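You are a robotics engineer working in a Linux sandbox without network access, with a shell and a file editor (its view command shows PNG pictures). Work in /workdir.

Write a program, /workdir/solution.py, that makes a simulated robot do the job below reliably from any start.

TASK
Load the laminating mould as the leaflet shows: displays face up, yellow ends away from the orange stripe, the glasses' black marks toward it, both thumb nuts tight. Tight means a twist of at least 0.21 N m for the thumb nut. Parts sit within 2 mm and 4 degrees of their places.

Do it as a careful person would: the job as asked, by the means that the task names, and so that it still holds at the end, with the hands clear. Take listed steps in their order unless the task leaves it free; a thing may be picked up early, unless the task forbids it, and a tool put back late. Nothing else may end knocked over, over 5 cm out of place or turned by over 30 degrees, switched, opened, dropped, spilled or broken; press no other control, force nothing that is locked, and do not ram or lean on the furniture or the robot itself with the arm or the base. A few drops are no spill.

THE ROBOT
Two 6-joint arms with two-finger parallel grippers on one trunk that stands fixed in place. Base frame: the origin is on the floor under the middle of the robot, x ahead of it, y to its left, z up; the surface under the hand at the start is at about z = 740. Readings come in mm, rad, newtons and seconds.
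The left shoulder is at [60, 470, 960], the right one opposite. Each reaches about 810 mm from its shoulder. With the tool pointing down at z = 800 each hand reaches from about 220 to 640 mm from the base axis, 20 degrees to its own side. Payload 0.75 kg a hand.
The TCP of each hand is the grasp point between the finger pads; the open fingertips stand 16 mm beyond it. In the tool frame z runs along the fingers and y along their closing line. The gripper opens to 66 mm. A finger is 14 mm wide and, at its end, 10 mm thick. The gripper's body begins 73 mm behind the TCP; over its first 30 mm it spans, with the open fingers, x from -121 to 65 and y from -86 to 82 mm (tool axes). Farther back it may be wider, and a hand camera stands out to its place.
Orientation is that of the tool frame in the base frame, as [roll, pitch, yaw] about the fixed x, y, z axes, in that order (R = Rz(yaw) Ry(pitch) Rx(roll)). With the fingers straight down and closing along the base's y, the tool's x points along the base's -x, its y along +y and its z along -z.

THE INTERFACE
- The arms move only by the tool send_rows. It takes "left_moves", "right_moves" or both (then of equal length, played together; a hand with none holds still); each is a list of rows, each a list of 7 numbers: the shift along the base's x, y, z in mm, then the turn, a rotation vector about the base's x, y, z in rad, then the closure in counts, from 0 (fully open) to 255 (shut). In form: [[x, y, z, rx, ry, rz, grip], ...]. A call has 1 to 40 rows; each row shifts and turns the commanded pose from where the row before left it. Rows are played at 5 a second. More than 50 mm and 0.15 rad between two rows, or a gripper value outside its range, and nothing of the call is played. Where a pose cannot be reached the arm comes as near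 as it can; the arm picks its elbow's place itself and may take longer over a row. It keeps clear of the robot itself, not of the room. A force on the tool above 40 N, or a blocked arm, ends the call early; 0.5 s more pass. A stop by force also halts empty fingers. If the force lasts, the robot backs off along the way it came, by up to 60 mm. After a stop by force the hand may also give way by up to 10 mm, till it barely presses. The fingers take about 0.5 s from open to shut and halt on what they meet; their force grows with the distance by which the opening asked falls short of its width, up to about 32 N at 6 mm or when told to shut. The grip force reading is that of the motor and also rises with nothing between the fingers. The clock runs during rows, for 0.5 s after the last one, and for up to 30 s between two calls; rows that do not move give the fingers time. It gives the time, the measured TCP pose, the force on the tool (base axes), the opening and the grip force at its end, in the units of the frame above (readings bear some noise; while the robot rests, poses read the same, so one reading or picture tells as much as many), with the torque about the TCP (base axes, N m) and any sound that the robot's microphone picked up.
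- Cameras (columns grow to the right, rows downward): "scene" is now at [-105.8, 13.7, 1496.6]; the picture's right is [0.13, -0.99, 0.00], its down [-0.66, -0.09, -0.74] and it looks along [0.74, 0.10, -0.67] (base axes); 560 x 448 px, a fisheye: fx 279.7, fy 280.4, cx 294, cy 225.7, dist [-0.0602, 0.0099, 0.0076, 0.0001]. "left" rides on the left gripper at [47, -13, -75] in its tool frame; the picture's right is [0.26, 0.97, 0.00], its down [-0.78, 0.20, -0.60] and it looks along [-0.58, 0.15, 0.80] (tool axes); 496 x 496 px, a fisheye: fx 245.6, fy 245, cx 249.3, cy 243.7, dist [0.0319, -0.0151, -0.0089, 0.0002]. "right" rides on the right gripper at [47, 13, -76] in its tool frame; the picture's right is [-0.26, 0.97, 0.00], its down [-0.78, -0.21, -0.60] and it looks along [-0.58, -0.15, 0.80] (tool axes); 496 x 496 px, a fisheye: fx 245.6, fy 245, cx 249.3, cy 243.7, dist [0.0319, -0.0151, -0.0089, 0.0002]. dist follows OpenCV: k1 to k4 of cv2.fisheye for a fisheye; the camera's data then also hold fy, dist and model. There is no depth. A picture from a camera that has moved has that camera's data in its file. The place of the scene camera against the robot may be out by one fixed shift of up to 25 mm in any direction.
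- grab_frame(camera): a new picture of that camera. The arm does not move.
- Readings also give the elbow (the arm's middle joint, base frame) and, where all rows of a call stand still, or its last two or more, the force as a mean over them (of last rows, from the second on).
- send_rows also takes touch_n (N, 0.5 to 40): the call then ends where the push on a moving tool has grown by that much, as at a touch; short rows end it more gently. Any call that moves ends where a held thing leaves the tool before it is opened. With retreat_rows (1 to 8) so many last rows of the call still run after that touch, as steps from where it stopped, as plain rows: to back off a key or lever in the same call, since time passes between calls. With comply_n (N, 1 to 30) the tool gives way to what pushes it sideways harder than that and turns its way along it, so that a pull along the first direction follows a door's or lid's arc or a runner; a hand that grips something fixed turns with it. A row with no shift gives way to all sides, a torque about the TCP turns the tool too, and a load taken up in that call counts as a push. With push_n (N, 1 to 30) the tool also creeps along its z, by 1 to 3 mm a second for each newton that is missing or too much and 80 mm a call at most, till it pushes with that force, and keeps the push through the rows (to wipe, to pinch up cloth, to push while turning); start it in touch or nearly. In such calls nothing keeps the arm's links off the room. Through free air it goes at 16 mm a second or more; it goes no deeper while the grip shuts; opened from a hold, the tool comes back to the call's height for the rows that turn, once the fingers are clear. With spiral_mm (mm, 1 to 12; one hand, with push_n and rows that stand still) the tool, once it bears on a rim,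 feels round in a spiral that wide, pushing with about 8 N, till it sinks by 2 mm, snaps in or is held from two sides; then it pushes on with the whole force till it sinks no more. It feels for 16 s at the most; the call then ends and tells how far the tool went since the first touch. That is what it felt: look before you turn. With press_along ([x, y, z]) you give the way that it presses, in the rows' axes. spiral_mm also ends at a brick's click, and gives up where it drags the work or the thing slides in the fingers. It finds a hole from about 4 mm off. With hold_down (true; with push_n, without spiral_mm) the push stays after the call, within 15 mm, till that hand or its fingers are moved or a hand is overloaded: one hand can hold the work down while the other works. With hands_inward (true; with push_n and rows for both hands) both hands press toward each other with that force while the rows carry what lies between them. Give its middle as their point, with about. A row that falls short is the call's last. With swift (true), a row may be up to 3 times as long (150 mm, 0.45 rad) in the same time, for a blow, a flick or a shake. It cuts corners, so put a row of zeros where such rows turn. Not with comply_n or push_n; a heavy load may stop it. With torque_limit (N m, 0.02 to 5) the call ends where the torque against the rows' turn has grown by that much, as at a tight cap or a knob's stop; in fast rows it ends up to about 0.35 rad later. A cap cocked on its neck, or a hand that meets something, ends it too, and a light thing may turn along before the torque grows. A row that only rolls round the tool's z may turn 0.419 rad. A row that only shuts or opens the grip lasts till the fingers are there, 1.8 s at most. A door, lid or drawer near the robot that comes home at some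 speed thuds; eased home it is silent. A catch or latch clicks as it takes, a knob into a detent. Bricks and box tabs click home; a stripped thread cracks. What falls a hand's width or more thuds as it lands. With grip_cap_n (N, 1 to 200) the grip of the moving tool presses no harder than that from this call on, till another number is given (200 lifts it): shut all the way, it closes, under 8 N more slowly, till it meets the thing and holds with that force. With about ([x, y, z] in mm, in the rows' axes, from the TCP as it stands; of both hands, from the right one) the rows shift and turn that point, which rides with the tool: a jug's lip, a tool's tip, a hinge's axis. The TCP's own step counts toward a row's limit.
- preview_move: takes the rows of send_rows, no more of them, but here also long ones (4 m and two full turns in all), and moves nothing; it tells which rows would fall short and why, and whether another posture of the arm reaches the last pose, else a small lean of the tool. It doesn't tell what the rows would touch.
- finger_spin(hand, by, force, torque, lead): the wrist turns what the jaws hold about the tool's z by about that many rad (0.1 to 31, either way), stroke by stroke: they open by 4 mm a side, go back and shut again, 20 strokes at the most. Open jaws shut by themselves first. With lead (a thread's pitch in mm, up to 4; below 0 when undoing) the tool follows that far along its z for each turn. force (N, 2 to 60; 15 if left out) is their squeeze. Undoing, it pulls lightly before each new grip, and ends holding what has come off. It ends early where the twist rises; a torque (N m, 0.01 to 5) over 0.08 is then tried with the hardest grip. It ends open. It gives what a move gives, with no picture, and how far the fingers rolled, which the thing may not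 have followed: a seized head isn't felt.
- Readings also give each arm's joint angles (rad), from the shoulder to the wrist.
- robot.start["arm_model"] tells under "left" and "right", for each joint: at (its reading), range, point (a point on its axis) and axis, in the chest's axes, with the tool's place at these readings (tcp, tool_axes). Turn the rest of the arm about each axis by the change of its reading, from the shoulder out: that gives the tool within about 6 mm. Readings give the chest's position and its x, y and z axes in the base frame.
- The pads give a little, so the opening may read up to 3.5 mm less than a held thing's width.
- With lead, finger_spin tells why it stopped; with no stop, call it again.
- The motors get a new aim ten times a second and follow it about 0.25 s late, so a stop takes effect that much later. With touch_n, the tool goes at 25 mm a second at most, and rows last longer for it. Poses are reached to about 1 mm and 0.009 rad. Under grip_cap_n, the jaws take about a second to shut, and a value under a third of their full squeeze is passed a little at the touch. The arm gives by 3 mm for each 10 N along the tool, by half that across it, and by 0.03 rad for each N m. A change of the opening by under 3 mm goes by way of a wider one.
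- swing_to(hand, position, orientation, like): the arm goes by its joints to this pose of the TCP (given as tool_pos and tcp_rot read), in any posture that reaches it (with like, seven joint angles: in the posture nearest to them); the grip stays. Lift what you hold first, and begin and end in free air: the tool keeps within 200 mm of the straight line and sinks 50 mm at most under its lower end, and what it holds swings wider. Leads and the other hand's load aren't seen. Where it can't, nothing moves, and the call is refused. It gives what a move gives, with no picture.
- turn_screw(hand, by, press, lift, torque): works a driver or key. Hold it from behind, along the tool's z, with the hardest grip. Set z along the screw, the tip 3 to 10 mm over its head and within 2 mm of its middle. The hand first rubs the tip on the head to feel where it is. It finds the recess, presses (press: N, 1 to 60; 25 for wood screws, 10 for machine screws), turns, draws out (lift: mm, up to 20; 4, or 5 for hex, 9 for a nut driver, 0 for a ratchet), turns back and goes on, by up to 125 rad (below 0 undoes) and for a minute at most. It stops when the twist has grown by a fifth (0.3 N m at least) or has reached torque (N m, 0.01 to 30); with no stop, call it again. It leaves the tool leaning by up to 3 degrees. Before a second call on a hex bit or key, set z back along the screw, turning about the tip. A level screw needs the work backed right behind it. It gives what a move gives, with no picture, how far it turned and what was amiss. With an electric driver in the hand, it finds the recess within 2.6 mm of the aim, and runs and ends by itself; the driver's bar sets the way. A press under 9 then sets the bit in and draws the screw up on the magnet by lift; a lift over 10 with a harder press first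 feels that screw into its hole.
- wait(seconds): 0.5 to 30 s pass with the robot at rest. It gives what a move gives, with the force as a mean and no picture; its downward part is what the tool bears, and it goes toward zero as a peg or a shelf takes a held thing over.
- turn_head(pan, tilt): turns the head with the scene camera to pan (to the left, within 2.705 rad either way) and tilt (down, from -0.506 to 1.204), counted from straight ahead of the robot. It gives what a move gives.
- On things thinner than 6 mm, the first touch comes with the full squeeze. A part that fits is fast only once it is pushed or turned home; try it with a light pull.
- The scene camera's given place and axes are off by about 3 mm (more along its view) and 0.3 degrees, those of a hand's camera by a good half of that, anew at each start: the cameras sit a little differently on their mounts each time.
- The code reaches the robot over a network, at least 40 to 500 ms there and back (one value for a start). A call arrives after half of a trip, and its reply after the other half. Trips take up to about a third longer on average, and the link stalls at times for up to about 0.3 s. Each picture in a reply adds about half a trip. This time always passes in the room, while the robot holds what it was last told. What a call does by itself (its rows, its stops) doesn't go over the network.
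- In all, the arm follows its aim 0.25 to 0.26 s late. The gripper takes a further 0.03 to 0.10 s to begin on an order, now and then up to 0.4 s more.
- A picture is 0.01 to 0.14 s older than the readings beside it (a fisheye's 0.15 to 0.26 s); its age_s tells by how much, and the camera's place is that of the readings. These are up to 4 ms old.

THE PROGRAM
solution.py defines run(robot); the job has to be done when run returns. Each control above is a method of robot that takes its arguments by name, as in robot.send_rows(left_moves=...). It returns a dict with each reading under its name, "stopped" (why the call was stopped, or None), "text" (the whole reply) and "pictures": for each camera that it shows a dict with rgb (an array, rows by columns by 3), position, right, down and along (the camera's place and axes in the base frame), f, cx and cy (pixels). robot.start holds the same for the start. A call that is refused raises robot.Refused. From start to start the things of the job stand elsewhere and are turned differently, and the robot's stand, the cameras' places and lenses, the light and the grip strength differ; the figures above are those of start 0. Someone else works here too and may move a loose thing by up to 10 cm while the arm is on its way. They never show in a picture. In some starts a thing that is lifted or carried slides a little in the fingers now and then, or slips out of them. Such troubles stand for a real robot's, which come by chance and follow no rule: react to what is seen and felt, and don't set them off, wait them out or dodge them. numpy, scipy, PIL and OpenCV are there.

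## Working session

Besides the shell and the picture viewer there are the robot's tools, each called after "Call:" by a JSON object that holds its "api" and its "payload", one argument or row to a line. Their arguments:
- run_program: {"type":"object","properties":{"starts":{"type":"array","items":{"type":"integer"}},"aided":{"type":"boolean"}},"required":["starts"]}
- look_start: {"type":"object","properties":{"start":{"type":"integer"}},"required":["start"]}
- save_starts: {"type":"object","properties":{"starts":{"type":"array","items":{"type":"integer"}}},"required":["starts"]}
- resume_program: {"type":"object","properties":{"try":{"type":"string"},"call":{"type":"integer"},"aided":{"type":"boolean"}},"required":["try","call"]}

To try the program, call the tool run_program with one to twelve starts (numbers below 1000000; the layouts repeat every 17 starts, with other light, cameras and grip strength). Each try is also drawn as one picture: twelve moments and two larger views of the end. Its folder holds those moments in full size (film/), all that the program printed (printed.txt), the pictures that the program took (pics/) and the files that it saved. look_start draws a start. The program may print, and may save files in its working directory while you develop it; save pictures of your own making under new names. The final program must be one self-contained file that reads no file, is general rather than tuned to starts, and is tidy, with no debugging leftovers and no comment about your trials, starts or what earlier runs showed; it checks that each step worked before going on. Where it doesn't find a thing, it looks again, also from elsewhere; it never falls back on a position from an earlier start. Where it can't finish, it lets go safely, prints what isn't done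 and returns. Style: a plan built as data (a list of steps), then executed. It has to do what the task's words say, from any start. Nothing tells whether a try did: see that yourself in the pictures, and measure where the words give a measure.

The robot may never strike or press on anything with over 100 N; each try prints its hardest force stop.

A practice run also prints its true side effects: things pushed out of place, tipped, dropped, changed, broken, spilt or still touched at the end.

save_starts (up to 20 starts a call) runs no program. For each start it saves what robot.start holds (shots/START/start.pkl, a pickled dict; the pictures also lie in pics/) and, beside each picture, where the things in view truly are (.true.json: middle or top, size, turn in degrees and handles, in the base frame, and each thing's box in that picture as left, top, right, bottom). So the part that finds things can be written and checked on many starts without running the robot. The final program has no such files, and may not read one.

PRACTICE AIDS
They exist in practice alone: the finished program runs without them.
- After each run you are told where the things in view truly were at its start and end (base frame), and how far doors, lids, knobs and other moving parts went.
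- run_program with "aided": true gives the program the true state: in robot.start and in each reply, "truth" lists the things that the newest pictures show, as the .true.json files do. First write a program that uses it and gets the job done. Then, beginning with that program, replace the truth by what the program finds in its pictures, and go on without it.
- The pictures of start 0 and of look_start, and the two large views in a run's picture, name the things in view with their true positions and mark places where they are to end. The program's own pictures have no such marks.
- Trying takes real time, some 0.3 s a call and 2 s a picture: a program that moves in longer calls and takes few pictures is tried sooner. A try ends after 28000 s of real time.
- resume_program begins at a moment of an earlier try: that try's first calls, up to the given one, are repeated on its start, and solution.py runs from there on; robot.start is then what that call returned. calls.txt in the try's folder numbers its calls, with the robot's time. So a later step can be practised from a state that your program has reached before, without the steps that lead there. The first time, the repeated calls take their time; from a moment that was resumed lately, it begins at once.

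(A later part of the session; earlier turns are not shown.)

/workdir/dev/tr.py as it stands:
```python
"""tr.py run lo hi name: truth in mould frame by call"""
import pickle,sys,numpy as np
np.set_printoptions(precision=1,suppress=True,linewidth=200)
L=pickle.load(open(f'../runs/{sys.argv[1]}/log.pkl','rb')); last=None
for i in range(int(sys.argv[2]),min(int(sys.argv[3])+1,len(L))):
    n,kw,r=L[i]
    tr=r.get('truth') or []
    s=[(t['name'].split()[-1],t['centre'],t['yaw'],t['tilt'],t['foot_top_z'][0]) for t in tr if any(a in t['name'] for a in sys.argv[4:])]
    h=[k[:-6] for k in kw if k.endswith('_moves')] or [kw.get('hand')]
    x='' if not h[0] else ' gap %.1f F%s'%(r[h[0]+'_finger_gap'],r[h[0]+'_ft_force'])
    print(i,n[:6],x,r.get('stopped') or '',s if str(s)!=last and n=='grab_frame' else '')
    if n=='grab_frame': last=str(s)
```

```bash
cd /workdir/dev && cat ../src/80_handling.py
```

```text
# ---------------------------------------------------------------- taking, drawing along and putting down

def recognise(bench, view, thing, least=0.5):
    """Tells whether a picture shows the thing at its place or close by."""
    if bench.sight(view, thing, least)[1]:
        return True
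    if thing.carrier in bench.arms:
        thing.loosen([8, 1, 8], [3, 12, 3])
    else:
        thing.loosen(*(([5, 5, 0.1], [0.03, 0.03, 2]) if thing.kind.big and thing.carrier is None else ([5, 5, 3], [5, 5, 6])))
    return bench.sight(view, thing, least + 0.08)[1]


def look_at(bench, arm, thing):
    """Sees a thing from where the hand is or else from a better place, and gives that picture."""
    view, earlier = arm.picture(), [arm.q]
    while not recognise(bench, view, thing):
        if len(earlier) == 3:
            raise Lost(thing)
        view = bench.view_of(arm, apply(thing.T, thing.shape.corners), 150 + thing.shape.radius / 2, 240 + thing.shape.radius / 2, earlier)
        earlier.append(arm.q)
    return view


def inspect(bench, arm, thing, tool):
    """Looks at a thing and what lies about it, from above the pose in which the hand is to work on it."""
    bench.travel(arm, arm.solve(shift(z=60) @ tool))
    view = look_at(bench, arm, thing)
    for other in bench.neighbours(thing) + bench.all(REST) * (thing.kind in SHEETS):
        bench.sight(view, other)
    if thing.kind in SHEETS:
        stack(bench, [view], thing)
        bench.lay(thing)
    thing.fresh = True


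def hover(bench, arm, thing, tool, gap):
    """Brings the fingertips just over a pose that is given in a thing's frame. Gives their height, or None if the thing lies otherwise than planned."""
    planned = thing.T
    height = 7 - bench.ground().over(planned @ tool, fingertips(gap, 0), 6)
    bench.travel(arm, arm.solve(shift(z=height) @ planned @ tool))
    arm.settle(shift(z=height) @ thing.T @ tool, 2.0, 1)
    seen = recognise(bench, arm.picture(), thing)
    if not seen or norm(between(planned, thing.T) * [1, 1, 1, 60, 60, 60]) > 5:
        thing.fresh, thing.misses = False, thing.misses + (not seen)
        return None
    if gap < OPEN:
        arm.jaws(gap, 3)
    off = arm.settle(shift(z=height) @ thing.T @ tool, 1.3)
    note('settled', off)
    if off > 4:
        thing.misses += 1
        arm.jaws(OPEN, 3)
        raise Trouble(f"the hand does not get to the {thing.kind.name}")
    return height


def stir(bench, thing):
    """Takes note that a thing is being moved, and that those it touches may move too."""
    for other in bench.neighbours(thing):
        other.fresh = False
        other.loosen(*(([3, 3, 1.5], [2, 2, 3]) if thing in other.under else ([0.7, 0.7, 0], [0, 0, 0.7])))
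    bench.uncover(thing)
    thing.fresh = thing.seat_failed = False


def let_go(bench, arm, gap, height):
    """Opens the jaws and lifts the hand clear."""
    arm.jaws(gap, 4)
    if arm.load:
        arm.load.hand_to(None)
    arm.load = None
    arm.follow(arm.line(shift(z=height) @ arm.T), 10)
    if gap < OPEN:
        arm.jaws(OPEN, 3)


def watch_load(bench, arm):
    """Makes sure that the hand still holds its load, and sees how that sits in the fingers. Gives the picture."""
    thing = arm.load
    if arm.gap < arm.hold.width / 2:
        raise Lost(thing)
    view = arm.picture()
    thing.loosen([0.7, 0.1, 0.7], [0.4 if thing.kind in SHEETS else 0.1, 1.2, 0.1])
    if not recognise(bench, view, thing, 0.38):
        thing.misses += 1
        raise Trouble(f"the {thing.kind.name} is not seen in the hand") if thing.misses < 4 else Lost(thing)
    return view


def see_mould(bench, view):
    """Tells whether a picture shows the mould, or the plate on it, where it should be; None if too little of it is in view."""
    marks = [thing for thing in bench.all(PLATE) if thing.carrier is bench.mould] + [bench.mould]
    fits = [bench.sight(view, mark, 0.4) for mark in marks]
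    if any(good for _, good in fits):
        return True
    if sum(found.length for found, _ in fits if found) < 250:
        return None
    bench.mould.loosen([3, 3, 0.05], [0.02, 0.02, 1.5])
    return any([bench.sight(view, mark, 0.48)[1] for mark in marks])


def take(bench, leg):
    arm, thing, hold, grip = leg.arm, leg.thing, leg.hold, GRIPS[leg.thing.kind]
    height = hover(bench, arm, thing, hold.before, hold.gap)
    if height is None:
        return
    tool, depth = thing.T @ hold.before, grip.press
    if thing.kind in SHEETS:
        depth += np.clip(bench.ground(thing).over(tool, fingertips(hold.gap, hold.width), 1), 0, 2.5) + min(thing.misses, 1)
        seated = [sheet for sheet in bench.all(*SHEETS) if sheet.carrier is bench.mould]
        depth = min(depth, Ground(seated, 0).over(tool, fingertips(hold.width - 6), 0) - 1.5)
    arm.follow(arm.line(shift(z=-depth) @ tool), 6, free=not grip.press)
    note('down', depth, between(tool, arm.T) * D6, arm.reply[arm.hand + '_ft_force'])
    down = arm.T[2, 3] - tool[2, 3] < 6
    if down:
        arm.jaws(0, 6, grip_cap_n=grip.force)
    note('closed', arm.gap, arm.reply[arm.hand + '_grip_force'], between(tool, arm.T) * D6)
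    arm.hold = hold
    if not (down and -4.5 < arm.gap - hold.width < 3.5):
        thing.loosen([4, 4, 1], [1, 1, 5])
        thing.fresh, thing.misses = False, thing.misses + 1
        let_go(bench, arm, hold.gap, height + 10)
        raise Trouble(f"the fingers missed the {thing.kind.name}")
    stir(bench, thing)
    height = max(height, 4 - bench.ground(thing).over(thing.T, skin(thing.shape), 4))
    thing.hand_to(arm)
    thing.become(leg.kind)
    thing.put(inv(hold.after), 0.1, 0.1)
    thing.loosen([2 + 10 * min(norm(between(hold.before, hold.after)[3:]), 0.4), 0.5, 2], [2.5, 3, 1.5] if thing.kind in SHEETS else [0.5, 3, 0.5])
    arm.load = thing
    arm.follow(arm.line(shift(z=height + 8) @ arm.T), 6)
    watch_load(bench, arm)
    note('in hand', arm.gap, between(inv(hold.after), thing.local) * D6, thing.ends)


def shove(bench, move):
    arm, thing = move.arm, move.thing
    height = hover(bench, arm, thing, move.tools[0], SHOVE_GAP)
    if height is None:
        return
    tools = shift(z=-5) @ thing.T @ move.tools
    arm.follow(arm.line(tools[0]), 4, free=False)
    note('pressed', between(tools[0], arm.T) * D6, arm.reply[arm.hand + '_ft_force'])
    arm.follow(arm.solve(tools), 6, free=False)
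    note('drawn', between(tools[-1], arm.T) * D6, arm.reply[arm.hand + '_ft_force'])
    stir(bench, thing)
    doubt = 3 + 0.1 * norm(move.to[:2, 3])
    thing.put(thing.T @ move.to @ shift(*-0.15 * move.to[:2, 3]), [doubt, doubt, 3], [4, 4, 5])
    thing.shoves += 1
    for rest in bench.all(REST):
        rest.loosen([2, 2, 0], [0, 0, 0.5])
    let_go(bench, arm, SHOVE_GAP, 50)
    planned = thing.T
    view = look_at(bench, arm, thing)
    note('shoved', between(planned, thing.T) * D6)
    for other in overlapping(bench, thing):
        other.under.append(thing)


def misplaced(thing, T):
    """How far the underside of a thing is from the pose T, at the worst: to the side, and above it."""
    under, D = skin(thing.shape), inv(T) @ thing.T
    off = apply(D @ flat(0, 0, 0, -yaw_of(D) * (thing.kind is NUT)), under) - under
    return norm(off[:, :2]).max(), off[:, 2].max()


def feel_for_stud(arm):
    """Presses a nut lightly on the end of its stud, feels round till it sinks, and takes the strain off the arm."""
    arm.stay(3, push_n=5, spiral_mm=2.5)
    note('spiral', arm.reply['text'].split('\n')[-1], arm.reply[arm.hand + '_ft_force'])
    arm.stay(8, comply_n=1)
    note('complied', arm.reply[arm.hand + '_ft_force'])


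def lower(bench, leg):
    """Brings the load down to where it can be let go. Gives its place, in the mould's frame,
    or None if the load has slid in the fingers and the carry has to be planned anew."""
    arm, thing, mould, grip = leg.arm, leg.thing, bench.mould, GRIPS[leg.thing.kind]
    on_mould = norm(leg.to[:2, 3] - mould.T[:2, 3]) < 140
    place, held, ground = inv(mould.T) @ leg.to, thing.local, bench.ground()

    def aim(height):
        return shift(z=height) @ (mould.T @ place if on_mould else leg.to) @ inv(thing.local if leg.final else held)

    def slid():
        return norm(between(held, thing.local) * [1, 1, 1, 60, 60, 60]) > (7 if leg.final else 20)

    def seen_off():
        view = watch_load(bench, arm)
        if on_mould:
            see_mould(bench, view)
        note('lowered', drop, between(aim(drop) @ thing.local, thing.T) * D6, *misplaced(thing, aim(drop) @ thing.local), arm.reply[arm.hand + '_ft_force'])
        return misplaced(thing, aim(drop) @ thing.local)

    height = max(4 - ground.over(leg.to, skin(thing.shape), 4), 8)
    drop = max(grip.drop if leg.final else 1.5, 0.5 - ground.over(aim(0), fingertips(arm.gap - 3), 0))
    for back in (0, 50):
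        bench.travel(arm, arm.solve(shift(*back * unit(aim(0)[:3, 0] * [-1, -1, 0])) @ aim(height + 4 + back / 2)))
        view = watch_load(bench, arm)
        for rest in bench.all(REST) * (not on_mould):
            bench.sight(view, rest)
        seen = not on_mould or see_mould(bench, view)
        if seen:
            break
    if seen is False:
        raise Lost(mould)
    lead = np.array([0, 0, -1.5 * (thing.kind is NUT and leg.final)])
    for attempt in range(6):
        if slid():
            return None
        off = arm.settle(aim(height), 1.0 if leg.final else 2.5)
        note('settled', off)
        if off > 4:
            continue
        arm.follow(arm.line(shift(*lead) @ aim(drop)), 4, free=False)
        aside, above = seen_off()
        lead += 0.6 * np.clip((aim(drop) - arm.T)[:3, 3], -3, 3) * [1, 1, 0.5]
        if leg.final and thing.kind is NUT and aside < 2.5 and above > grip.above:
            feel_for_stud(arm)
            aside, above = seen_off()
        if not leg.final or aside < grip.aside and above < grip.above:
            return place
        arm.follow(arm.line(aim(height + 2)), 4)
    raise Trouble(f"the {thing.kind.name} did not go in")


def put(bench, leg):
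    arm, thing, grip = leg.arm, leg.thing, GRIPS[leg.thing.kind]
    place = lower(bench, leg)
    if place is None:
        return
    let_go(bench, arm, min(grip.release - grip.width + arm.hold.width, OPEN), 50)
    thing.misses = thing.shoves = 0
    if leg.final:
        thing.hand_to(bench.mould)
        thing.put(place, [1.5, 1.5, 2], [1.5, 1.5, 2 + 10 * (thing.kind is NUT)])
        thing.hand_to(None)
    else:
        thing.put(leg.to, *(([2, 2, 1], [1.5, 1.5, 3]) if thing.kind in SHEETS else ([2, 2, 0.3], [0.3, 0.3, 3])))
        look_at(bench, arm, thing)


def check_seat(bench, thing, place):
    """Makes sure that a thing sits in its place, from up to three sides; from then on it counts as a part of the mould."""
    arm, mould, limits = bench.arm_for(thing), bench.mould, np.array(GRIPS[thing.kind].seat)
    view, earlier = look_at(bench, arm, thing), [arm.q]
    while True:
        see_mould(bench, view)
        T = min(place, key=lambda T: norm(between(mould.T @ T, thing.T)[3:]))
        off = np.array(misplaced(thing, mould.T @ T))
        note('seat', thing.kind.name, between(mould.T @ T, thing.T) * D6, off)
        if (off < limits - 0.7).all() or len(earlier) == 3:
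            break
        view = bench.view_of(arm, apply(thing.T, thing.shape.corners), 110 + thing.shape.radius / 2, 170 + thing.shape.radius / 2, earlier)
        earlier.append(arm.q)
        recognise(bench, view, thing)
    if (off > limits).any():
        thing.seat_failed = True
        raise Trouble(f"the {thing.kind.name} is not seated")
    thing.hand_to(mould)
    bench.belief.measure(mould.frame, thing.frame, T, spread(*(([0.5, 0.5, 1], [0.2, 0.2, 30]) if thing.kind is NUT else ([0.5, 0.5, 0.3], [0.2, 0.2, 0.4]))))


# ---------------------------------------------------------------- tightening a nut

TIGHT, WRIST_FRICTION = 0.21, 0.16      # N m; the wrist's friction shows in the twist that is read
RUN_DOWN = 2 * np.pi * (THREAD - HOME - 0.35) / PITCH       # the turn that brings a nut close to the plate


def grasp_nut(bench, nut):
    """Closes an upright hand on a nut that sits on its stud, with the wrist wound back. Gives that arm."""
    def tool(height):
        return tool_at(nut.T[:3, 3] + [0, 0, 6 + height], 0, 0)

    def posture(height):
        return np.r_[arm.solve(tool(height))[:5], arm.linkage.high[5] - 0.07]

    arm = min(bench.arms, key=lambda arm: norm(arm.linkage.shoulder - nut.T[:3, 3]))
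    if norm((arm.T - tool(0))[:3, 3]) > 25:
        bench.travel(arm, posture(16))
    else:
        arm.follow([np.r_[posture(16)[:5], arm.q[5]], posture(16)], 49)
    bench.mould.loosen([1, 1, 0], [0, 0, 0.5])
    view = arm.picture()
    if not see_mould(bench, view):
        raise Lost(bench.mould)
    nut.loosen([0.3, 0.3, 0.7], [0.3, 0.3, 15])
    if not recognise(bench, view, nut, 0.4):
        raise Lost(nut)
    arm.follow(posture(0), 6)
    off = arm.settle(arm.pose_at(posture(0)), 1.5)
    note('nut', nut.local[:3, 3], bench.mould.T[:2, 3], np.degrees(yaw_of(bench.mould.T)), 'settled', off)
    if off > 4:
        raise Trouble("the hand does not get to the thumb nut")
    arm.jaws(0, 6, grip_cap_n=40)
    note('closed', arm.gap, (inv(nut.T) @ arm.T)[:3, 3], arm.reply[arm.hand + '_ft_force'], arm.twist)
    if abs(arm.gap - 28) > 4:
        arm.jaws(OPEN, 4)
        raise Trouble("the fingers missed the thumb nut")
    return arm


def drive_home(arm):
    """Turns on in small steps, as far as the wrist goes. Tells whether the nut resists with more than the twist that is asked."""
    twists = [0.0]
    while len(twists) < 25 and arm.q[5] > arm.linkage.low[5] + 0.1:
        arm.send([arm.servo.aim @ flat(0, 0, 0, 0.04)] * 3, [arm.grip] * 3)
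        twists.append(-arm.twist)
        note('tq', arm.twist, arm.gap)
        if np.mean(twists[-2:]) > TIGHT + WRIST_FRICTION:
            return True
    return False


def stroke(bench, nut, most=np.inf):
    """Turns a nut by one sweep of the wrist, or by most; slowly once it is nearly home."""
    arm = grasp_nut(bench, nut)
    before = arm.q[5]
    step, limit = (0.145, 0.25) if nut.screwed < 30 else (0.07, 0.18)
    free = arm.roll(min(before - arm.linkage.low[5] - 0.07, most), step, PITCH, torque_limit=limit)
    note('rolled', before - arm.q[5], nut.screwed, (inv(nut.T) @ arm.T)[:3, 3], arm.gap, arm.reply[arm.hand + '_ft_force'], arm.twist, arm.reply['stopped'])
    resists = not free and drive_home(arm)
    nut.screwed += before - arm.q[5]
    nut.local[2, 3] = max(nut.local[2, 3] - PITCH * (before - arm.q[5]) / (2 * np.pi), HOME)
    arm.jaws(OPEN, 4)
    if resists:
        arm.follow(arm.line(shift(z=25) @ arm.T), 8)
        nut.loosen([0.3, 0.3, 3], [0.3, 0.3, 15])
        see_mould(bench, look_at(bench, arm, nut))
        note('home?', nut.local[:3, 3])
        if nut.local[2, 3] > HOME + 3:
            raise Trouble("the thumb nut jams before it is home")
        nut.tight = True
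```

```bash
cd /workdir/dev && cat ../src/85_job.py
```

```text
# ---------------------------------------------------------------- the job

@dataclass
class Step:
    """What is to be done to all things of one kind. A place lists, in the mould's frame, the poses that are right for it."""
    text: str
    work: callable          # makes one move toward it, and tells whether it is all done
    kind: Kind
    places: list


def open_places(bench, step):
    done = [thing.local[:2, 3] for thing in bench.all(step.kind) if thing.carrier is bench.mould]
    return [place for place in step.places if all(norm(place[0, :2, 3] - at) > 10 for at in done)]


def choose(bench, step):
    """The thing to load next and its place: the easiest pair of the best sharing out."""
    things, places = [thing for thing in bench.all(step.kind) if thing.carrier is not bench.mould], open_places(bench, step)
    risks = np.zeros((len(things), len(places)))
    for row, thing in zip(risks, things):
        routes = Routes(bench, thing, *bench.covers(thing))
        legs = [routes.best(bench.mould.T @ place) for place in places]
        row[:] = [leg.risk if leg else 12 for leg in legs]

    def order(pair):
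        thing = things[pair[0]]
        on_mould = thing.carrier is not None or norm(thing.T[:2, 3] - bench.mould.T[:2, 3]) < 130
        return risks[pair] + 20 * len(bench.covers(thing)) - 100 * on_mould

    i, j = min(zip(*linear_sum_assignment(risks)), key=order)
    return things[i], places[j]


def advance(bench, thing, place):
    """Makes one move toward getting a thing to its place."""
    def goals(other):
        places = [place] if other is thing else next(step.places for step in PLAN if step.kind is other.kind.upright)
        return bench.mould.T @ np.concatenate(places)

    held = [arm.load for arm in bench.arms if arm.load]
    first = (held + [other for other in [thing] + bench.covers(thing) if not other.under] + [thing])[0]
    move = easing(bench, first, goals(first)) or next_move(bench, first, goals, first is not thing)
    note('MOVE', describe(move) if move else None)
    if move is None:
        arm = bench.arm_for(first)
        if not held:
            bench.view_of(arm, apply(first.T, first.shape.corners), 150, 240)
            look_at(bench, arm, first)
        raise Lost(first) if first.kind.tipped and not held else Trouble(f"no hand gets at the {first.kind.name}")
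    if held:
        put(bench, move)
    elif not move.thing.fresh:
        inspect(bench, move.arm, move.thing, move.thing.T @ (move.tools[0] if isinstance(move, Shove) else move.hold.before))
    else:
        (shove if isinstance(move, Shove) else take)(bench, move)


def load(bench, step):
    """Puts the things in their places."""
    if not open_places(bench, step):
        return True
    for thing, place in itertools.product(bench.all(step.kind), open_places(bench, step)):
        if thing.kind is step.kind and not (thing.carrier or thing.seat_failed) and min(max(misplaced(thing, bench.mould.T @ T)) for T in place) < 6:
            check_seat(bench, thing, place)
            return False
    if all(thing.carrier is bench.mould for thing in bench.all(step.kind)):
        seek(bench, step.kind, bench.mould.T)
    if bench.task is None or bench.task[0] not in bench.things or bench.task[0].carrier is bench.mould:
        bench.task = choose(bench, step)
    advance(bench, *bench.task)
    return False


def tighten(bench, step):
    """Runs both nuts down to the plate before it tightens either, the higher one first, so that the plate stays level."""
    if not load(bench, step):
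        return False
    loose = [nut for nut in bench.all(step.kind) if not nut.tight]
    high = [nut for nut in loose if nut.screwed < RUN_DOWN - 0.7]
    if high:
        nut = min(high, key=lambda nut: min(norm((arm.T - nut.T)[:3, 3]) for arm in bench.arms))
        stroke(bench, nut, RUN_DOWN - nut.screwed)
    elif loose:
        stroke(bench, max(loose, key=lambda nut: nut.local[2, 3]))
    return not loose


def in_bays(z, *turns):
    return [np.array([flat(x, 0, z, turn) for turn in turns]) for x in (-BAY, BAY)]


ON_STUDS = [np.array([flat(x, 0, THREAD, turn) for turn in np.arange(12) * np.pi / 6]) for x in (-STUD_X, STUD_X)]
PLAN = [
    Step("set the end guides on their pins, arms inward", load, GUIDE,
         [np.array([flat(x, y, DECK, np.pi * (y > 0))]) for x in (-BAY, BAY) for y in (PIN_Y, -PIN_Y)]),
    Step("lay a pad in each bay", load, PAD, in_bays(BED, 0, np.pi)),
    Step("lay the displays on the pads, yellow ends away from the stripe", load, DISPLAY, in_bays(BED + 4, 0)),
    Step("lay the glasses on the displays, black marks toward the stripe", load, GLASS, in_bays(BED + 6, 0)),
    Step("set the press plate over the studs", load, PLATE, [np.array([flat(0, 0, BED + 7, turn) for turn in (0, np.pi)])]),
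    Step("set a thumb nut on each stud", load, NUT, ON_STUDS),
    Step("tighten both thumb nuts", tighten, NUT, ON_STUDS),
]


def seek(bench, kind, last):
    """Looks for the missing things of a kind: first about the pose where one last was, then all over the table."""
    for far in (50, 150, 1200):
        beyond = 70 * (far < 200)
        low, high = np.maximum(last[:2, 3] - far, LOW - beyond), np.minimum(last[:2, 3] + far, HIGH + beyond)
        views = bench.survey(low, high) + ([bench.overview(0, 0.8)] if kind.big else [])
        if discover_on_top(bench, views, kind, low, high) or far > 50 and discover(bench, views, kind.stances, low, high):
            bench.lenience = 0.0
            return
    bench.lenience = min(bench.lenience + 0.03, 0.09)
    raise Trouble(f"one {kind.name} is not to be found")


def recover(bench, thing):
    """Finds a thing again that was moved or has slipped out of the fingers."""
    if thing is bench.mould:
        find_mould(bench)
        calibrate(bench, min(bench.arms, key=lambda arm: arm.load is not None), 3)
        return
    last, arm = thing.T, thing.carrier
    bench.forget(thing)
    if arm in bench.arms:
        arm.load = None
        let_go(bench, arm, OPEN, 30)
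    seek(bench, thing.kind.upright, last)


def carry_out(bench, step):
    """Does one step of the plan; a trouble leads to a new look and a new try."""
    troubles, lost = 0, None
    for _ in range(40 * step.kind.count):
        try:
            if lost:
                thing, lost = lost, None
                recover(bench, thing)
            if step.work(bench, step):
                return
        except Trouble as trouble:
            note('TROUBLE', trouble)
            troubles, lost = troubles + 1, trouble.thing if isinstance(trouble, Lost) else None
            if troubles > 15:
                raise
    raise Trouble("it took too many moves")


def set_down(bench, arm):
    """Lets go of what the hand still holds, just over a free spot or else over what lies below it."""
    thing = arm.load
    leg = Routes(bench, thing).best(thing.T[None], aside=True)
    if leg:
        bench.travel(arm, arm.solve(shift(z=30) @ leg.to @ inv(thing.local)))
    arm.follow(arm.line(shift(z=2 - bench.ground().over_all(arm.T, arm.gap, arm.load_points(), 2)) @ arm.T), 6)
    let_go(bench, arm, OPEN, 50)


def withdraw(bench, arm):
    """Takes a hand away from the work, empty."""
    with contextlib.suppress(Trouble):
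        if arm.load:
            set_down(bench, arm)
    with contextlib.suppress(Trouble):
        bench.travel(arm, arm.parked)


def run(robot):
    bench, left = Bench(robot), list(PLAN)
    try:
        take_stock(bench)
        while left:
            carry_out(bench, left[0])
            left.pop(0)
    except (Trouble, robot.Refused) as trouble:
        print(f"Stopped: {trouble}. Not done:", "; ".join(step.text for step in left))
    for arm in sorted(bench.arms, key=lambda arm: arm.load is None):
        withdraw(bench, arm)
```

```bash
cd /workdir/dev && python tr.py 030_start88 62 100 guide | cut -c1-420
```

```text
62 send_r  gap 66.2 F[5.0, -0.4, 1.7]  
63 grab_f   [('guide', [335.0, -58.0, 751.0], 91.0, 0, 740.0), ('guide', [353.0, -213.0, 751.0], 153.0, 0, 740.0), ('guide', [503.0, -117.0, 751.0], 151.0, 0, 740.0), ('guide', [658.0, -86.0, 751.0], -125.0, 0, 740.0)]
64 send_r  gap 66.2 F[1.1, 0.0, 0.3]  
65 grab_f   
66 send_r  gap 66.2 F[-0.6, 2.4, -0.1]  
67 grab_f   
68 send_r  gap 66.2 F[-3.0, 6.1, 0.2]  
69 grab_f   
70 send_r  gap 34.3 F[1.2, -1.7, -0.7]  
71 send_r  gap 34.3 F[-0.3, -1.9, -0.8]  
72 send_r  gap 34.3 F[-0.4, -0.6, -0.7]  
73 send_r  gap 34.3 F[-1.1, 2.5, 0.2]  
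74 send_r  gap 13.1 F[-2.1, 2.8, -0.2]  
75 send_r  gap 13.1 F[-2.4, 3.9, -0.9]  
76 grab_f   [('guide', [333.0, -56.0, 777.0], 92.0, 1, 765.0), ('guide', [353.0, -213.0, 751.0], 153.0, 0, 740.0), ('guide', [503.0, -117.0, 751.0], 151.0, 0, 740.0), ('guide', [658.0, -86.0, 751.0], -125.0, 0, 740.0)]
77 send_r  gap 13.1 F[1.4, -0.3, -1.6]  
78 grab_f   [('guide', [290.0, 203.0, 783.0], 94.0, 3, 772.0), ('guide', [353.0, -213.0, 751.0], 153.0, 0, 740.0), ('guide', [503.0, -117.0, 751.0], 151.0, 0, 740.0), ('guide', [658.0, -86.0, 751.0], -125.0, 0, 740.0)]
79 send_r  gap 13.1 F[0.1, 1.1, -1.1]  
80 send_r  gap 13.1 F[1.3, -0.9, 0.1]  
81 send_r  gap 13.1 F[-1.4, 1.2, 11.7]  
82 grab_f   [('guide', [288.0, 202.0, 777.0], 94.0, 3, 765.0), ('guide', [353.0, -213.0, 751.0], 153.0, 0, 740.0), ('guide', [503.0, -117.0, 751.0], 151.0, 0, 740.0), ('guide', [658.0, -86.0, 751.0], -125.0, 0, 740.0)]
83 send_r  gap 22.0 F[-1.4, 1.6, 0.6]  
84 send_r  gap 22.0 F[1.1, -1.8, 0.2]  
85 send_r  gap 65.3 F[-2.9, 2.9, -0.3]  
86 grab_f   [('guide', [58.0, 511.0, 11.0], 94.0, 0, 0.0), ('guide', [353.0, -213.0, 751.0], 153.0, 0, 740.0), ('guide', [503.0, -117.0, 751.0], 151.0, 0, 740.0), ('guide', [658.0, -86.0, 751.0], -125.0, 0, 740.0)]
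87 send_r  gap 65.3 F[2.1, -1.1, -0.6]  
88 grab_f   
89 send_r  gap 65.3 F[-1.1, -0.1, 1.8]  
90 grab_f   
91 send_r  gap 65.3 F[-1.4, 0.9, -0.3]  
92 grab_f   
93 send_r  gap 65.3 F[1.5, -0.3, 0.3]  
94 grab_f   
95 send_r  gap 65.3 F[-1.8, 2.2, 0.1]  
96 grab_f   
97 send_r  gap 65.3 F[0.1, -1.0, -0.5]  
98 grab_f   
99 send_r  gap 65.3 F[0.4, -0.4, -0.5]  
100 grab_f   
```

```bash
cd /workdir/dev && python v2.py 030_88:75-98; echo done
```

```text
done
```

View /workdir/dev/pics/a.png

```text
The path /workdir/dev/pics/a.png does not exist. Please provide a valid path.
```

```bash
cd /workdir/dev && cat v2.py; ls -la ../pics/a.png; ls ../runs/030_start88; cat ../runs/030_start88/calls.txt | sed -n 76,90p | cut -c1-400
```

```text
"""v2.py run:call[,call..] ... [raw] [big] [z=x0,y0,size]: pictures with believed things"""
from ba import *
import sys
KN={k.name:k for k in (MOULD,REST,GUIDE,PLATE,NUT,PAD,DISPLAY,GLASS)}
a=sys.argv[1:]; ims=[]; lab=[]; z=[tuple(map(int,x[2:].split(','))) for x in a if x.startswith('z=')]
x0,y0,size=z[0] if z else (48,40,400); s=470/size*(2 if 'big' in a else 1)
for spec in [x for x in a if ':' in x]:
    run,calls=spec.split(':'); L=pickle.load(open(f'../runs/{run.replace("_","_start")}/log.pkl','rb')); cs=[]
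    for x in calls.split(','):
        lo,hi=map(int,x.split('-')) if '-' in x else (int(x),int(x))
        cs+=[i for i in range(lo,min(hi+1,len(L))) if L[i][0]=='grab_frame']
    for i in cs:
        n,kw,r=L[i]; v=View(r['pictures'][kw['camera']])
        im=cv2.resize(v.rgb,None,fx=s,fy=s,interpolation=cv2.INTER_CUBIC)
        for j,(k,T) in enumerate(r.get('things',[]) if 'raw' not in a else []):
            T=inv(r['cam'])@T; S=KN[k].shape; P=apply(T,S.points[S.visible(inv(T)[:3,3])])
            for u in (v.project(P[P[:,2]>5])+0.5)*s-0.5: cv2.circle(im,(int(round(u[0])),int(round(u[1]))),0,((255,0,255),(0,255,0),(0,200,255))[min(j,1+j%2)],-1)
        ims.append(im[int(y0*s):int((y0+size)*s),int(x0*s):int((x0+size)*s)]); lab.append(f'{run}:{i}')
sheet(ims,min(len(ims),2 if 'big' in a else 4),'a',labels=lab)
-rw-r--r-- 1 agent agent 2820550 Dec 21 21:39 ../pics/a.png
calls.txt
film
film.png
log.pkl
notes.txt
pics
printed.txt
solution.py
76 215.6 s grab_frame
77 220.6 s send_rows
78 220.7 s grab_frame
79 222.6 s send_rows
80 223.8 s send_rows
81 225.1 s send_rows
82 225.2 s grab_frame
83 228.4 s send_rows
84 230.9 s send_rows
85 233.3 s send_rows
86 233.4 s grab_frame
87 240.9 s send_rows
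88 241.0 s grab_frame
89 246.2 s send_rows
90 246.4 s grab_frame
```

View /workdir/pics/a.png

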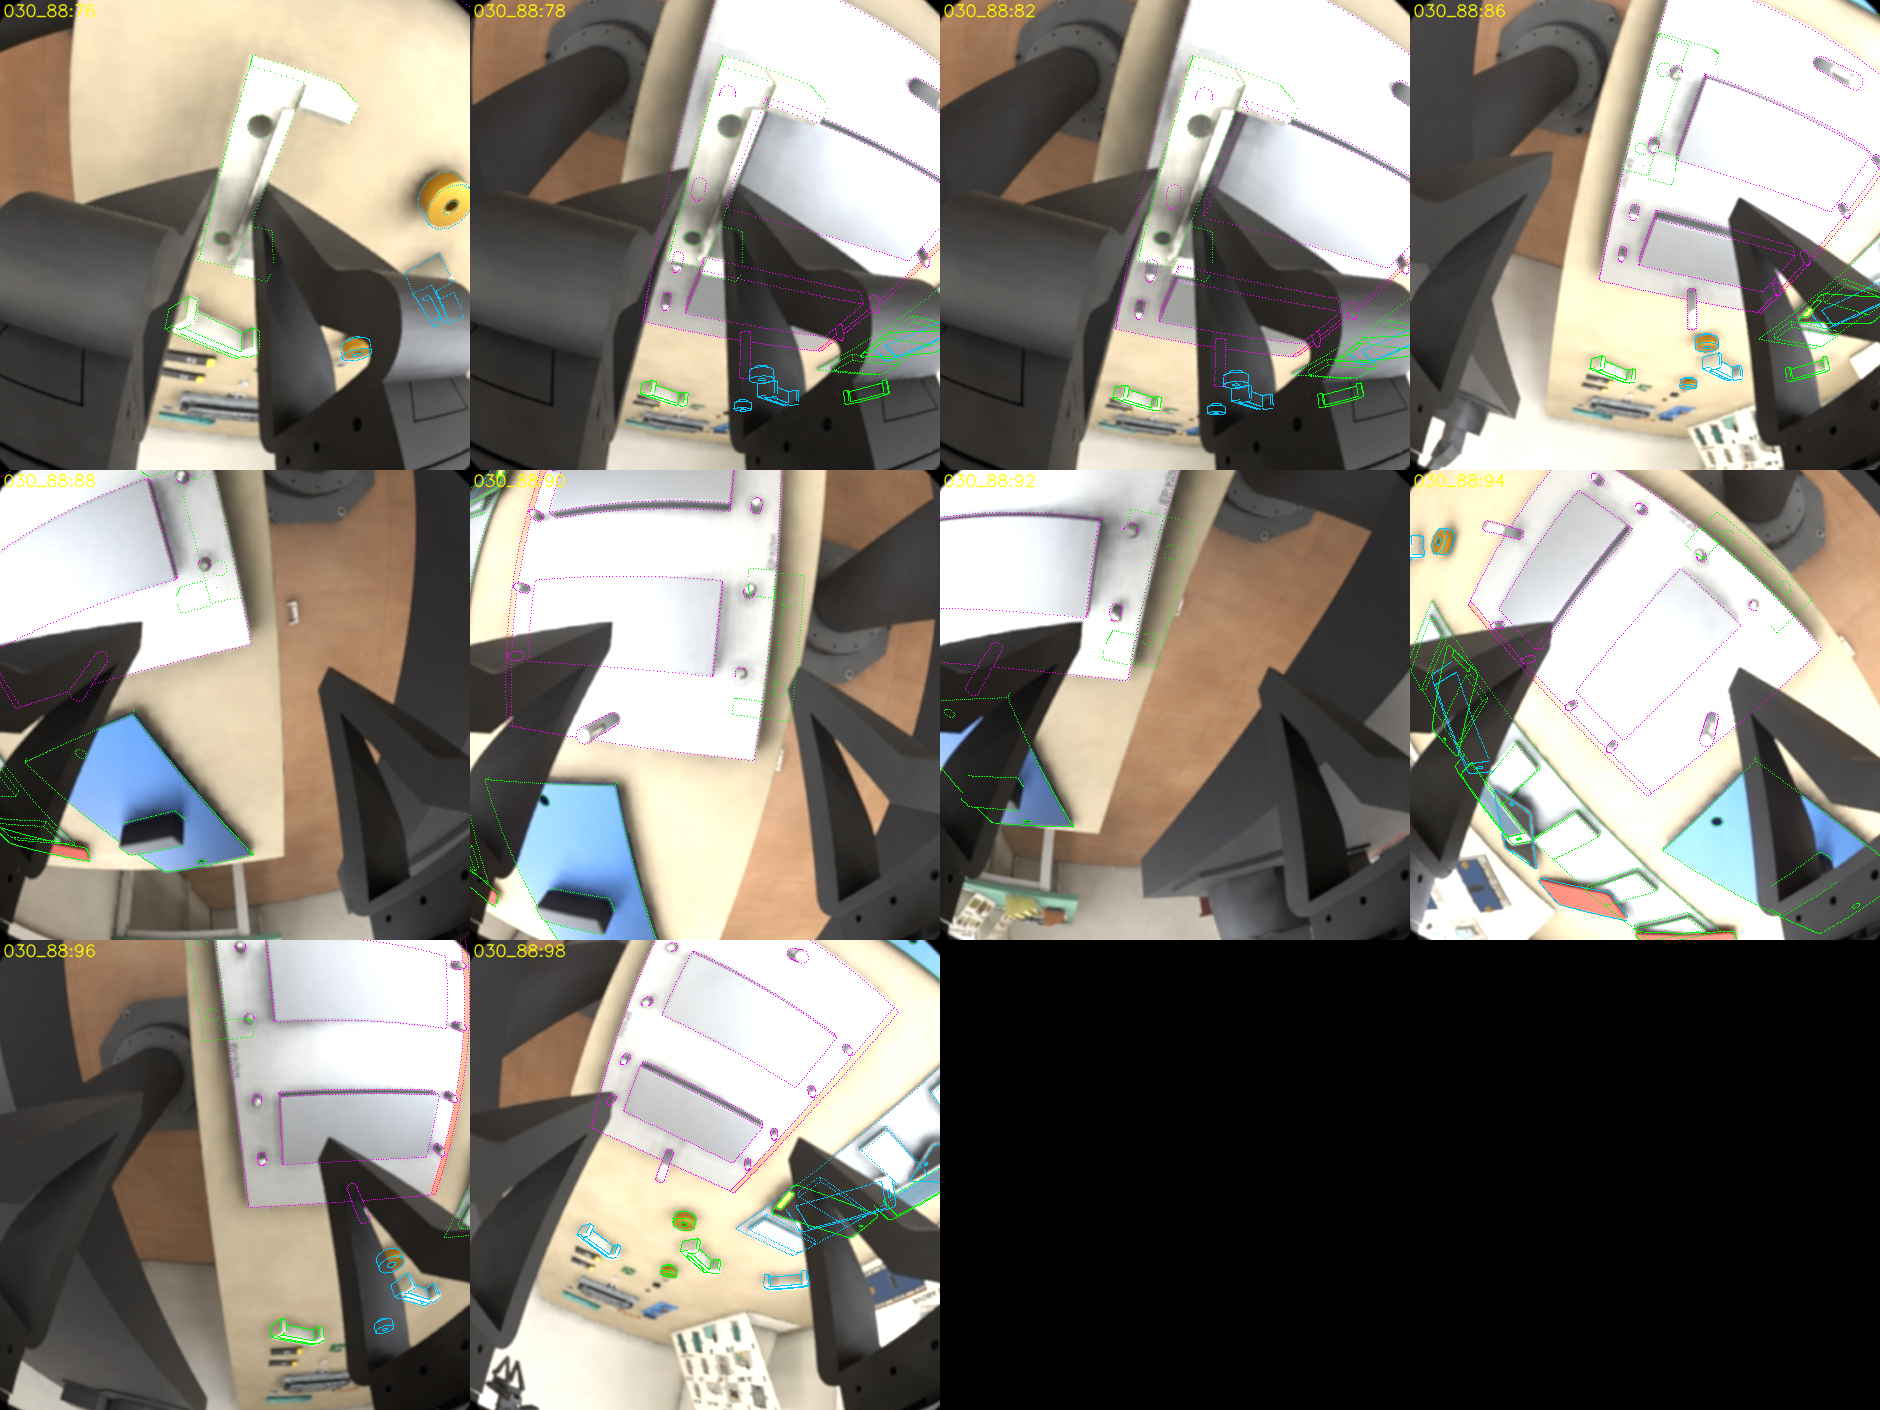

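```bash
cd /workdir/dev && cat ../src/70_holds.py; sed -n 1,144p ../src/25_parts.py | grep -n -i "guide\|pin\|DECK" 
```

```text
# ---------------------------------------------------------------- ways to hold a thing

@dataclass
class Grip:
    """How a kind of thing is held."""
    width: float            # between the fingers
    force: float            # N
    press: float            # how much deeper than its hold the hand is sent
    release: float          # the opening at which it is let go
    drop: float = 0.0       # how high over its place in the mould it is let go, to slide home on the pins or guides
    aside: float = 1.7      # how far to the side of that it may then be,
    above: float = 4.5      # and how far above
    seat: tuple = (2.2, 2.8)    # how far to the side of its place and above it the pictures may show it in the end


GRIPS = {GUIDE: Grip(14.2, 20, 0, 22, 10, 1.9), PLATE: Grip(19.4, 40, 0, 34, 1, 3.4, 6.5, (3.2, 3.2)),
         NUT: Grip(29.8, 15, 0, OPEN, 0, 3.0, 1.7, (3.0, 2.5)), PAD: Grip(58, 10, 2.5, OPEN, 8, seat=(2.5, 3.5)),
         DISPLAY: Grip(58, 10, 2.5, OPEN, 5, seat=(2.2, 3.3)), GLASS: Grip(58, 10, 2.5, OPEN, 3.5, seat=(2.2, 2.4))}
GRIPS |= {NUT_ON_HEAD: Grip(29.8, 20, 0, 46), NUT_ON_RIM: Grip(29.8, 20, 0, 46), GUIDE_ON_END: Grip(14.2, 20, 0, 54),
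          GUIDE_ON_HEAD: Grip(14.2, 20, 0, 36), GUIDE_ON_BACK: Grip(21.6, 20, 0, 42), GUIDE_ON_ARMS: Grip(21.6, 20, 0, 42)}
LEANS = (0, -0.15, 0.15, -0.3, 0.3, -0.45, 0.45, -0.6, -0.74, -0.87)


def tool_at(point, spin, lean):
    """The tool's pose with its fingertips' lowest edge at a point. Without spin the fingers close along y;
    they lean about that line, below 0 with the camera's side down."""
    R = turns(2, spin) @ turns(1, lean) @ DOWN
    return pose(R, np.array(point) - R @ [-7 * np.sign(lean), 0, TIP])


class Holds:
    """Poses of the tool in a thing's frame, before and after the jaws have turned the thing straight;
    the opening at which they come down, what they hold between them, and how risky each is."""

    def __init__(self, before, after, gap, width, risk):
        self.before, self.after, self.gap, self.width, self.risk = (np.array(a) for a in (before, after, gap, width, risk))

    def __getitem__(self, i):
        return Holds(self.before[i], self.after[i], self.gap[i], self.width[i], self.risk[i])


def pinch(kind):
    """Where the fingertips go on a nut or a guide that may have tipped over, and the spins with which they can."""
    point = apply(kind.stance, (0, 0, 10.3) if kind.upright is NUT else (8, 0, 10.8))
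    return np.r_[point[:2], max(point[2] - 4, 2.5)], np.arange(12) * np.pi / 6 if kind is NUT_ON_HEAD else (0, np.pi)


@functools.cache
def righting_holds(kind):
    """The holds in which a thing that has tipped over can be given a quarter turn, and be put down as the next kind."""
    lying, floor, grip, found = kind if kind.righted.tipped else kind.upright, Ground([], 0), GRIPS[kind], []
    for spin, lean in lattice(pinch(kind)[1], np.arange(-0.96, 1, 0.04)):
        tool = inv(lying.stance) @ tool_at(pinch(lying)[0], np.pi * (spin >= np.pi), lean)
        before, after = flat(0, 0, 0, spin % np.pi) @ kind.stance @ tool, kind.righted.stance @ tool
        room = floor.over_hand(np.array([before, after]), grip.release).min()
        found += [(before, after, grip.release, grip.width, 1 / room)] if room > 1 else []
    return Holds(*zip(*found))


@functools.cache
def holds(kind, plain=False):
    """The ways to hold a kind of thing; the plain ones are those for a thing that lies clear of others."""
    found = []

    def offer(point, spins, gap, risk, skew=0.0, roll=0.0, width=GRIPS[kind].width, leans=LEANS):
        for spin, lean in itertools.product(spins, leans) if risk <= (0 if plain else 3.5) else ():
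            after = pose(turns(1, roll), (0, 0, -29 * abs(roll))) @ tool_at(point, spin, lean)
            before = shift(*point) @ flat(0, 0, 0, skew) @ inv(shift(*point)) @ after
            droop = (0.3 + abs(lean)) * abs(point[1]) / 4 * (kind in SHEETS and lean != 0)
            found.append((before, after, gap, width, risk + (8 if kind is PLATE else 1.6) * lean ** 2 + droop))

    along, across = (0, np.pi), (np.pi / 2, -np.pi / 2)
    if kind in SHEETS:
        for y, skew, roll in itertools.product((0, -10, 10, -20, 20, -32, 32), (0, -0.11, 0.11, -0.22, 0.22), (0, -0.06, 0.06, -0.12, 0.12)):
            offer((0, y, 0), across, OPEN, (y / 25) ** 2 + 40 * skew ** 2 + 80 * roll ** 2, skew, roll)
    elif kind is GUIDE:
        for x, z, gap, skew in itertools.product((0, -9, 9), (8, 12), (34, 24), (0, -0.3, 0.3, -0.6, 0.6)):
            if gap > 30 or not skew:
                offer((x, 0, z), along, gap + 15 * abs(skew), abs(x) / 25 + (z - 8) / 8 + (34 - gap) / 25 + 3 * skew ** 2, skew)
        for x, z, skew in itertools.product((-33.2, 33.2), (8, 12), (0, -0.3, 0.3)):
            offer((x, 7, z), along, 48, 2.6 + (z - 8) / 8 + 3 * skew ** 2, skew, width=28.1)
        for x in (-33.2, 33.2):         # by one arm, where it lies far out and crosswise
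            offer((x, 16, 9), across[:1], 24, 3.0, width=7.6, leans=(-0.3, -0.45, -0.6))
            offer((x, 22, 8), across[1:], 24, 3.0, width=7.6, leans=(-0.6, -0.74, -0.87))
    elif kind.tipped:
        offer(*pinch(kind), GRIPS[kind].release, 0)
    elif kind is PLATE:
        offer((0, 0, 17), across, 40, 0)
        offer((0, 0, 19), along, OPEN, 3.5, width=63.6)
    else:
        for gap in (46, 38):
            offer((0, 0, 6), np.arange(12) * np.pi / 6, gap, (46 - gap) / 25)
        for spin, short in lattice(np.arange(24) * np.pi / 12, (5, 10)):        # short of its middle, where it lies far out
            offer(turns(2, spin) @ (-short, 0, 4), [spin], 46, short / 4, leans=LEANS[-1:])
    return Holds(*zip(*found))


def reach(arm, tools, lift=28):
    """How risky it is to work at each pose of the tool: endless if it, or the place above it, is at the arm's limits."""
    outward = 4 * unit((tools[..., :3, 3] - arm.linkage.shoulder) * [1, 1, 0])
    low, high = (arm.solve(poses(tools[..., :3, :3], tools[..., :3, 3] + outward + [0, 0, up])) for up in (-3, lift))
    room = np.minimum(arm.linkage.room(low), arm.linkage.room(high))
    risk = 0.6 * np.exp(-np.maximum(room, 0) / 0.06) + 2.5 * near_trunk(tools)
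    return np.where((room > 0) & (np.abs(high - low).max(-1) < 0.5), risk, np.inf)


class Surroundings:
    """What stands about a thing that is to be taken or put down."""

    def __init__(self, bench, thing, *without):
        others = [other for other in bench.things if other not in (thing, *without) and other.carrier not in bench.arms]
        self.thing, self.ground = thing, Ground(others)
        self.loose = Ground([other for other in others if other.kind not in (REST, MOULD) and other.carrier is None], 0)

    def risk(self, arm, tools, gap, width):
        """How risky it is for the fingers to come down, or to open, at each pose of the tool."""
        risk = reach(arm, tools)
        if self.thing.kind is PLATE:
            risk += (np.maximum(norm((tools[..., :3, 3] - arm.linkage.shoulder)[..., :2]) - 560, 0) / 50) ** 2
        gap, width = np.broadcast_to(gap, risk.shape), np.broadcast_to(width, risk.shape)
        for opening, held in set(zip(gap[risk < np.inf], width[risk < np.inf])):
            chosen = (risk < np.inf) & (gap == opening) & (width == held)
            risk[chosen] += self.crowding(tools[chosen], opening, held)
        return risk

    def crowding(self, tools, gap, width):
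        kind = self.thing.kind
        tips = fingertips(gap, width)
        near, wide = (self.ground.over(tools, tips, grow) for grow in (1, 3))
        hand = self.ground.over_hand(tools, gap) - GRIPS[kind].press
        risk = np.where(hand > 0, 0.5 * np.exp(-np.maximum(hand, 0) / 4), np.inf)
        if kind not in SHEETS:
            return np.where(near > -1, risk + 0.8 * (wide < 0) + 0.8 * (near < 0), np.inf)
        bite = kind.height + np.minimum(self.ground.over(tools, fingertips(width + 1), 1), near + 1.5)
        risk += np.interp(bite, (0, 1, 3), (3, 0.5, 0)) + 1.0 * (kind.height + wide < -1.5)
        risk += np.interp(bite, (2.2, 3.5), (2, 0)) * np.abs(tools[:, 2, 0])
        on_another, kept_down = (self.loose.over(tools, both_fingers(np.array([[0, 0, TIP]]), span), 0) < 7 for span in (0, gap + 7))
        risk += 6 * (on_another & ~kept_down)       # the jaws would close on two sheets
        return np.where(bite > -0.2, risk + 2.0 * (self.loose.over(tools, tips, 2) < GRIPS[kind].press + 0.5), np.inf)
5:DECK, BED, BAY, PIN_Y, STUD_X = 14.0, 24.0, 48.0, 70.35, 104.0
16:    solids = [Solid(rect(-119, 119, -84.2, 84.2), 3.3, DECK, cue=BLUE)]
19:        solids.append(Solid(rect(x - 24.9, x + 24.9, -55.9, 55.9), DECK, BED))
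20:        solids.append(Solid(disc(side * STUD_X, 0, 3.95), DECK, 52.5, edges="rim side foot"))
21:        for pin in itertools.product((x - 22, x + 22), (-PIN_Y, PIN_Y)):
22:            solids.append(Solid(disc(*pin, 2.95, 12), DECK, 22.5, edges="side foot"))
23:            solids.append(Solid(disc(*pin, 2.95, 12), 22.5, 26.5, disc(*pin, 1.2, 12), edges="side rim"))
24:    return Shape(solids, drawn(rect(-119, 119, 79, 84.2), DECK, YELLOW, [0]))
27:def guide_shape():
124:        shape.cue = np.where((shape.cue == LIGHT) & (self.upright is GUIDE), ANY, shape.cue)
131:MOULD = Kind("mould", mould_shape(), 1, DECK, ANY_WAY, 0.47, swatch(range(-110, 111, 20), 81.6, DECK, RED, 20, (0, -12, 0)))
132:GUIDE = Kind("end guide", guide_shape(), 4, 18.6, ANY_WAY, 0.46, alike=(HALF_TURN,))
140:GUIDE_ON_END = GUIDE.tip_over(1, -np.pi / 2, GUIDE, 0.5)
141:GUIDE_ON_BACK = GUIDE.tip_over(0, np.pi / 2, GUIDE_ON_END, 0.5)
142:GUIDE_ON_HEAD = GUIDE.tip_over(0, np.pi, GUIDE_ON_END, 0.5, cant=-0.28)
143:GUIDE_ON_ARMS = GUIDE.tip_over(0, -np.pi / 2, GUIDE_ON_END, 0.5)
```

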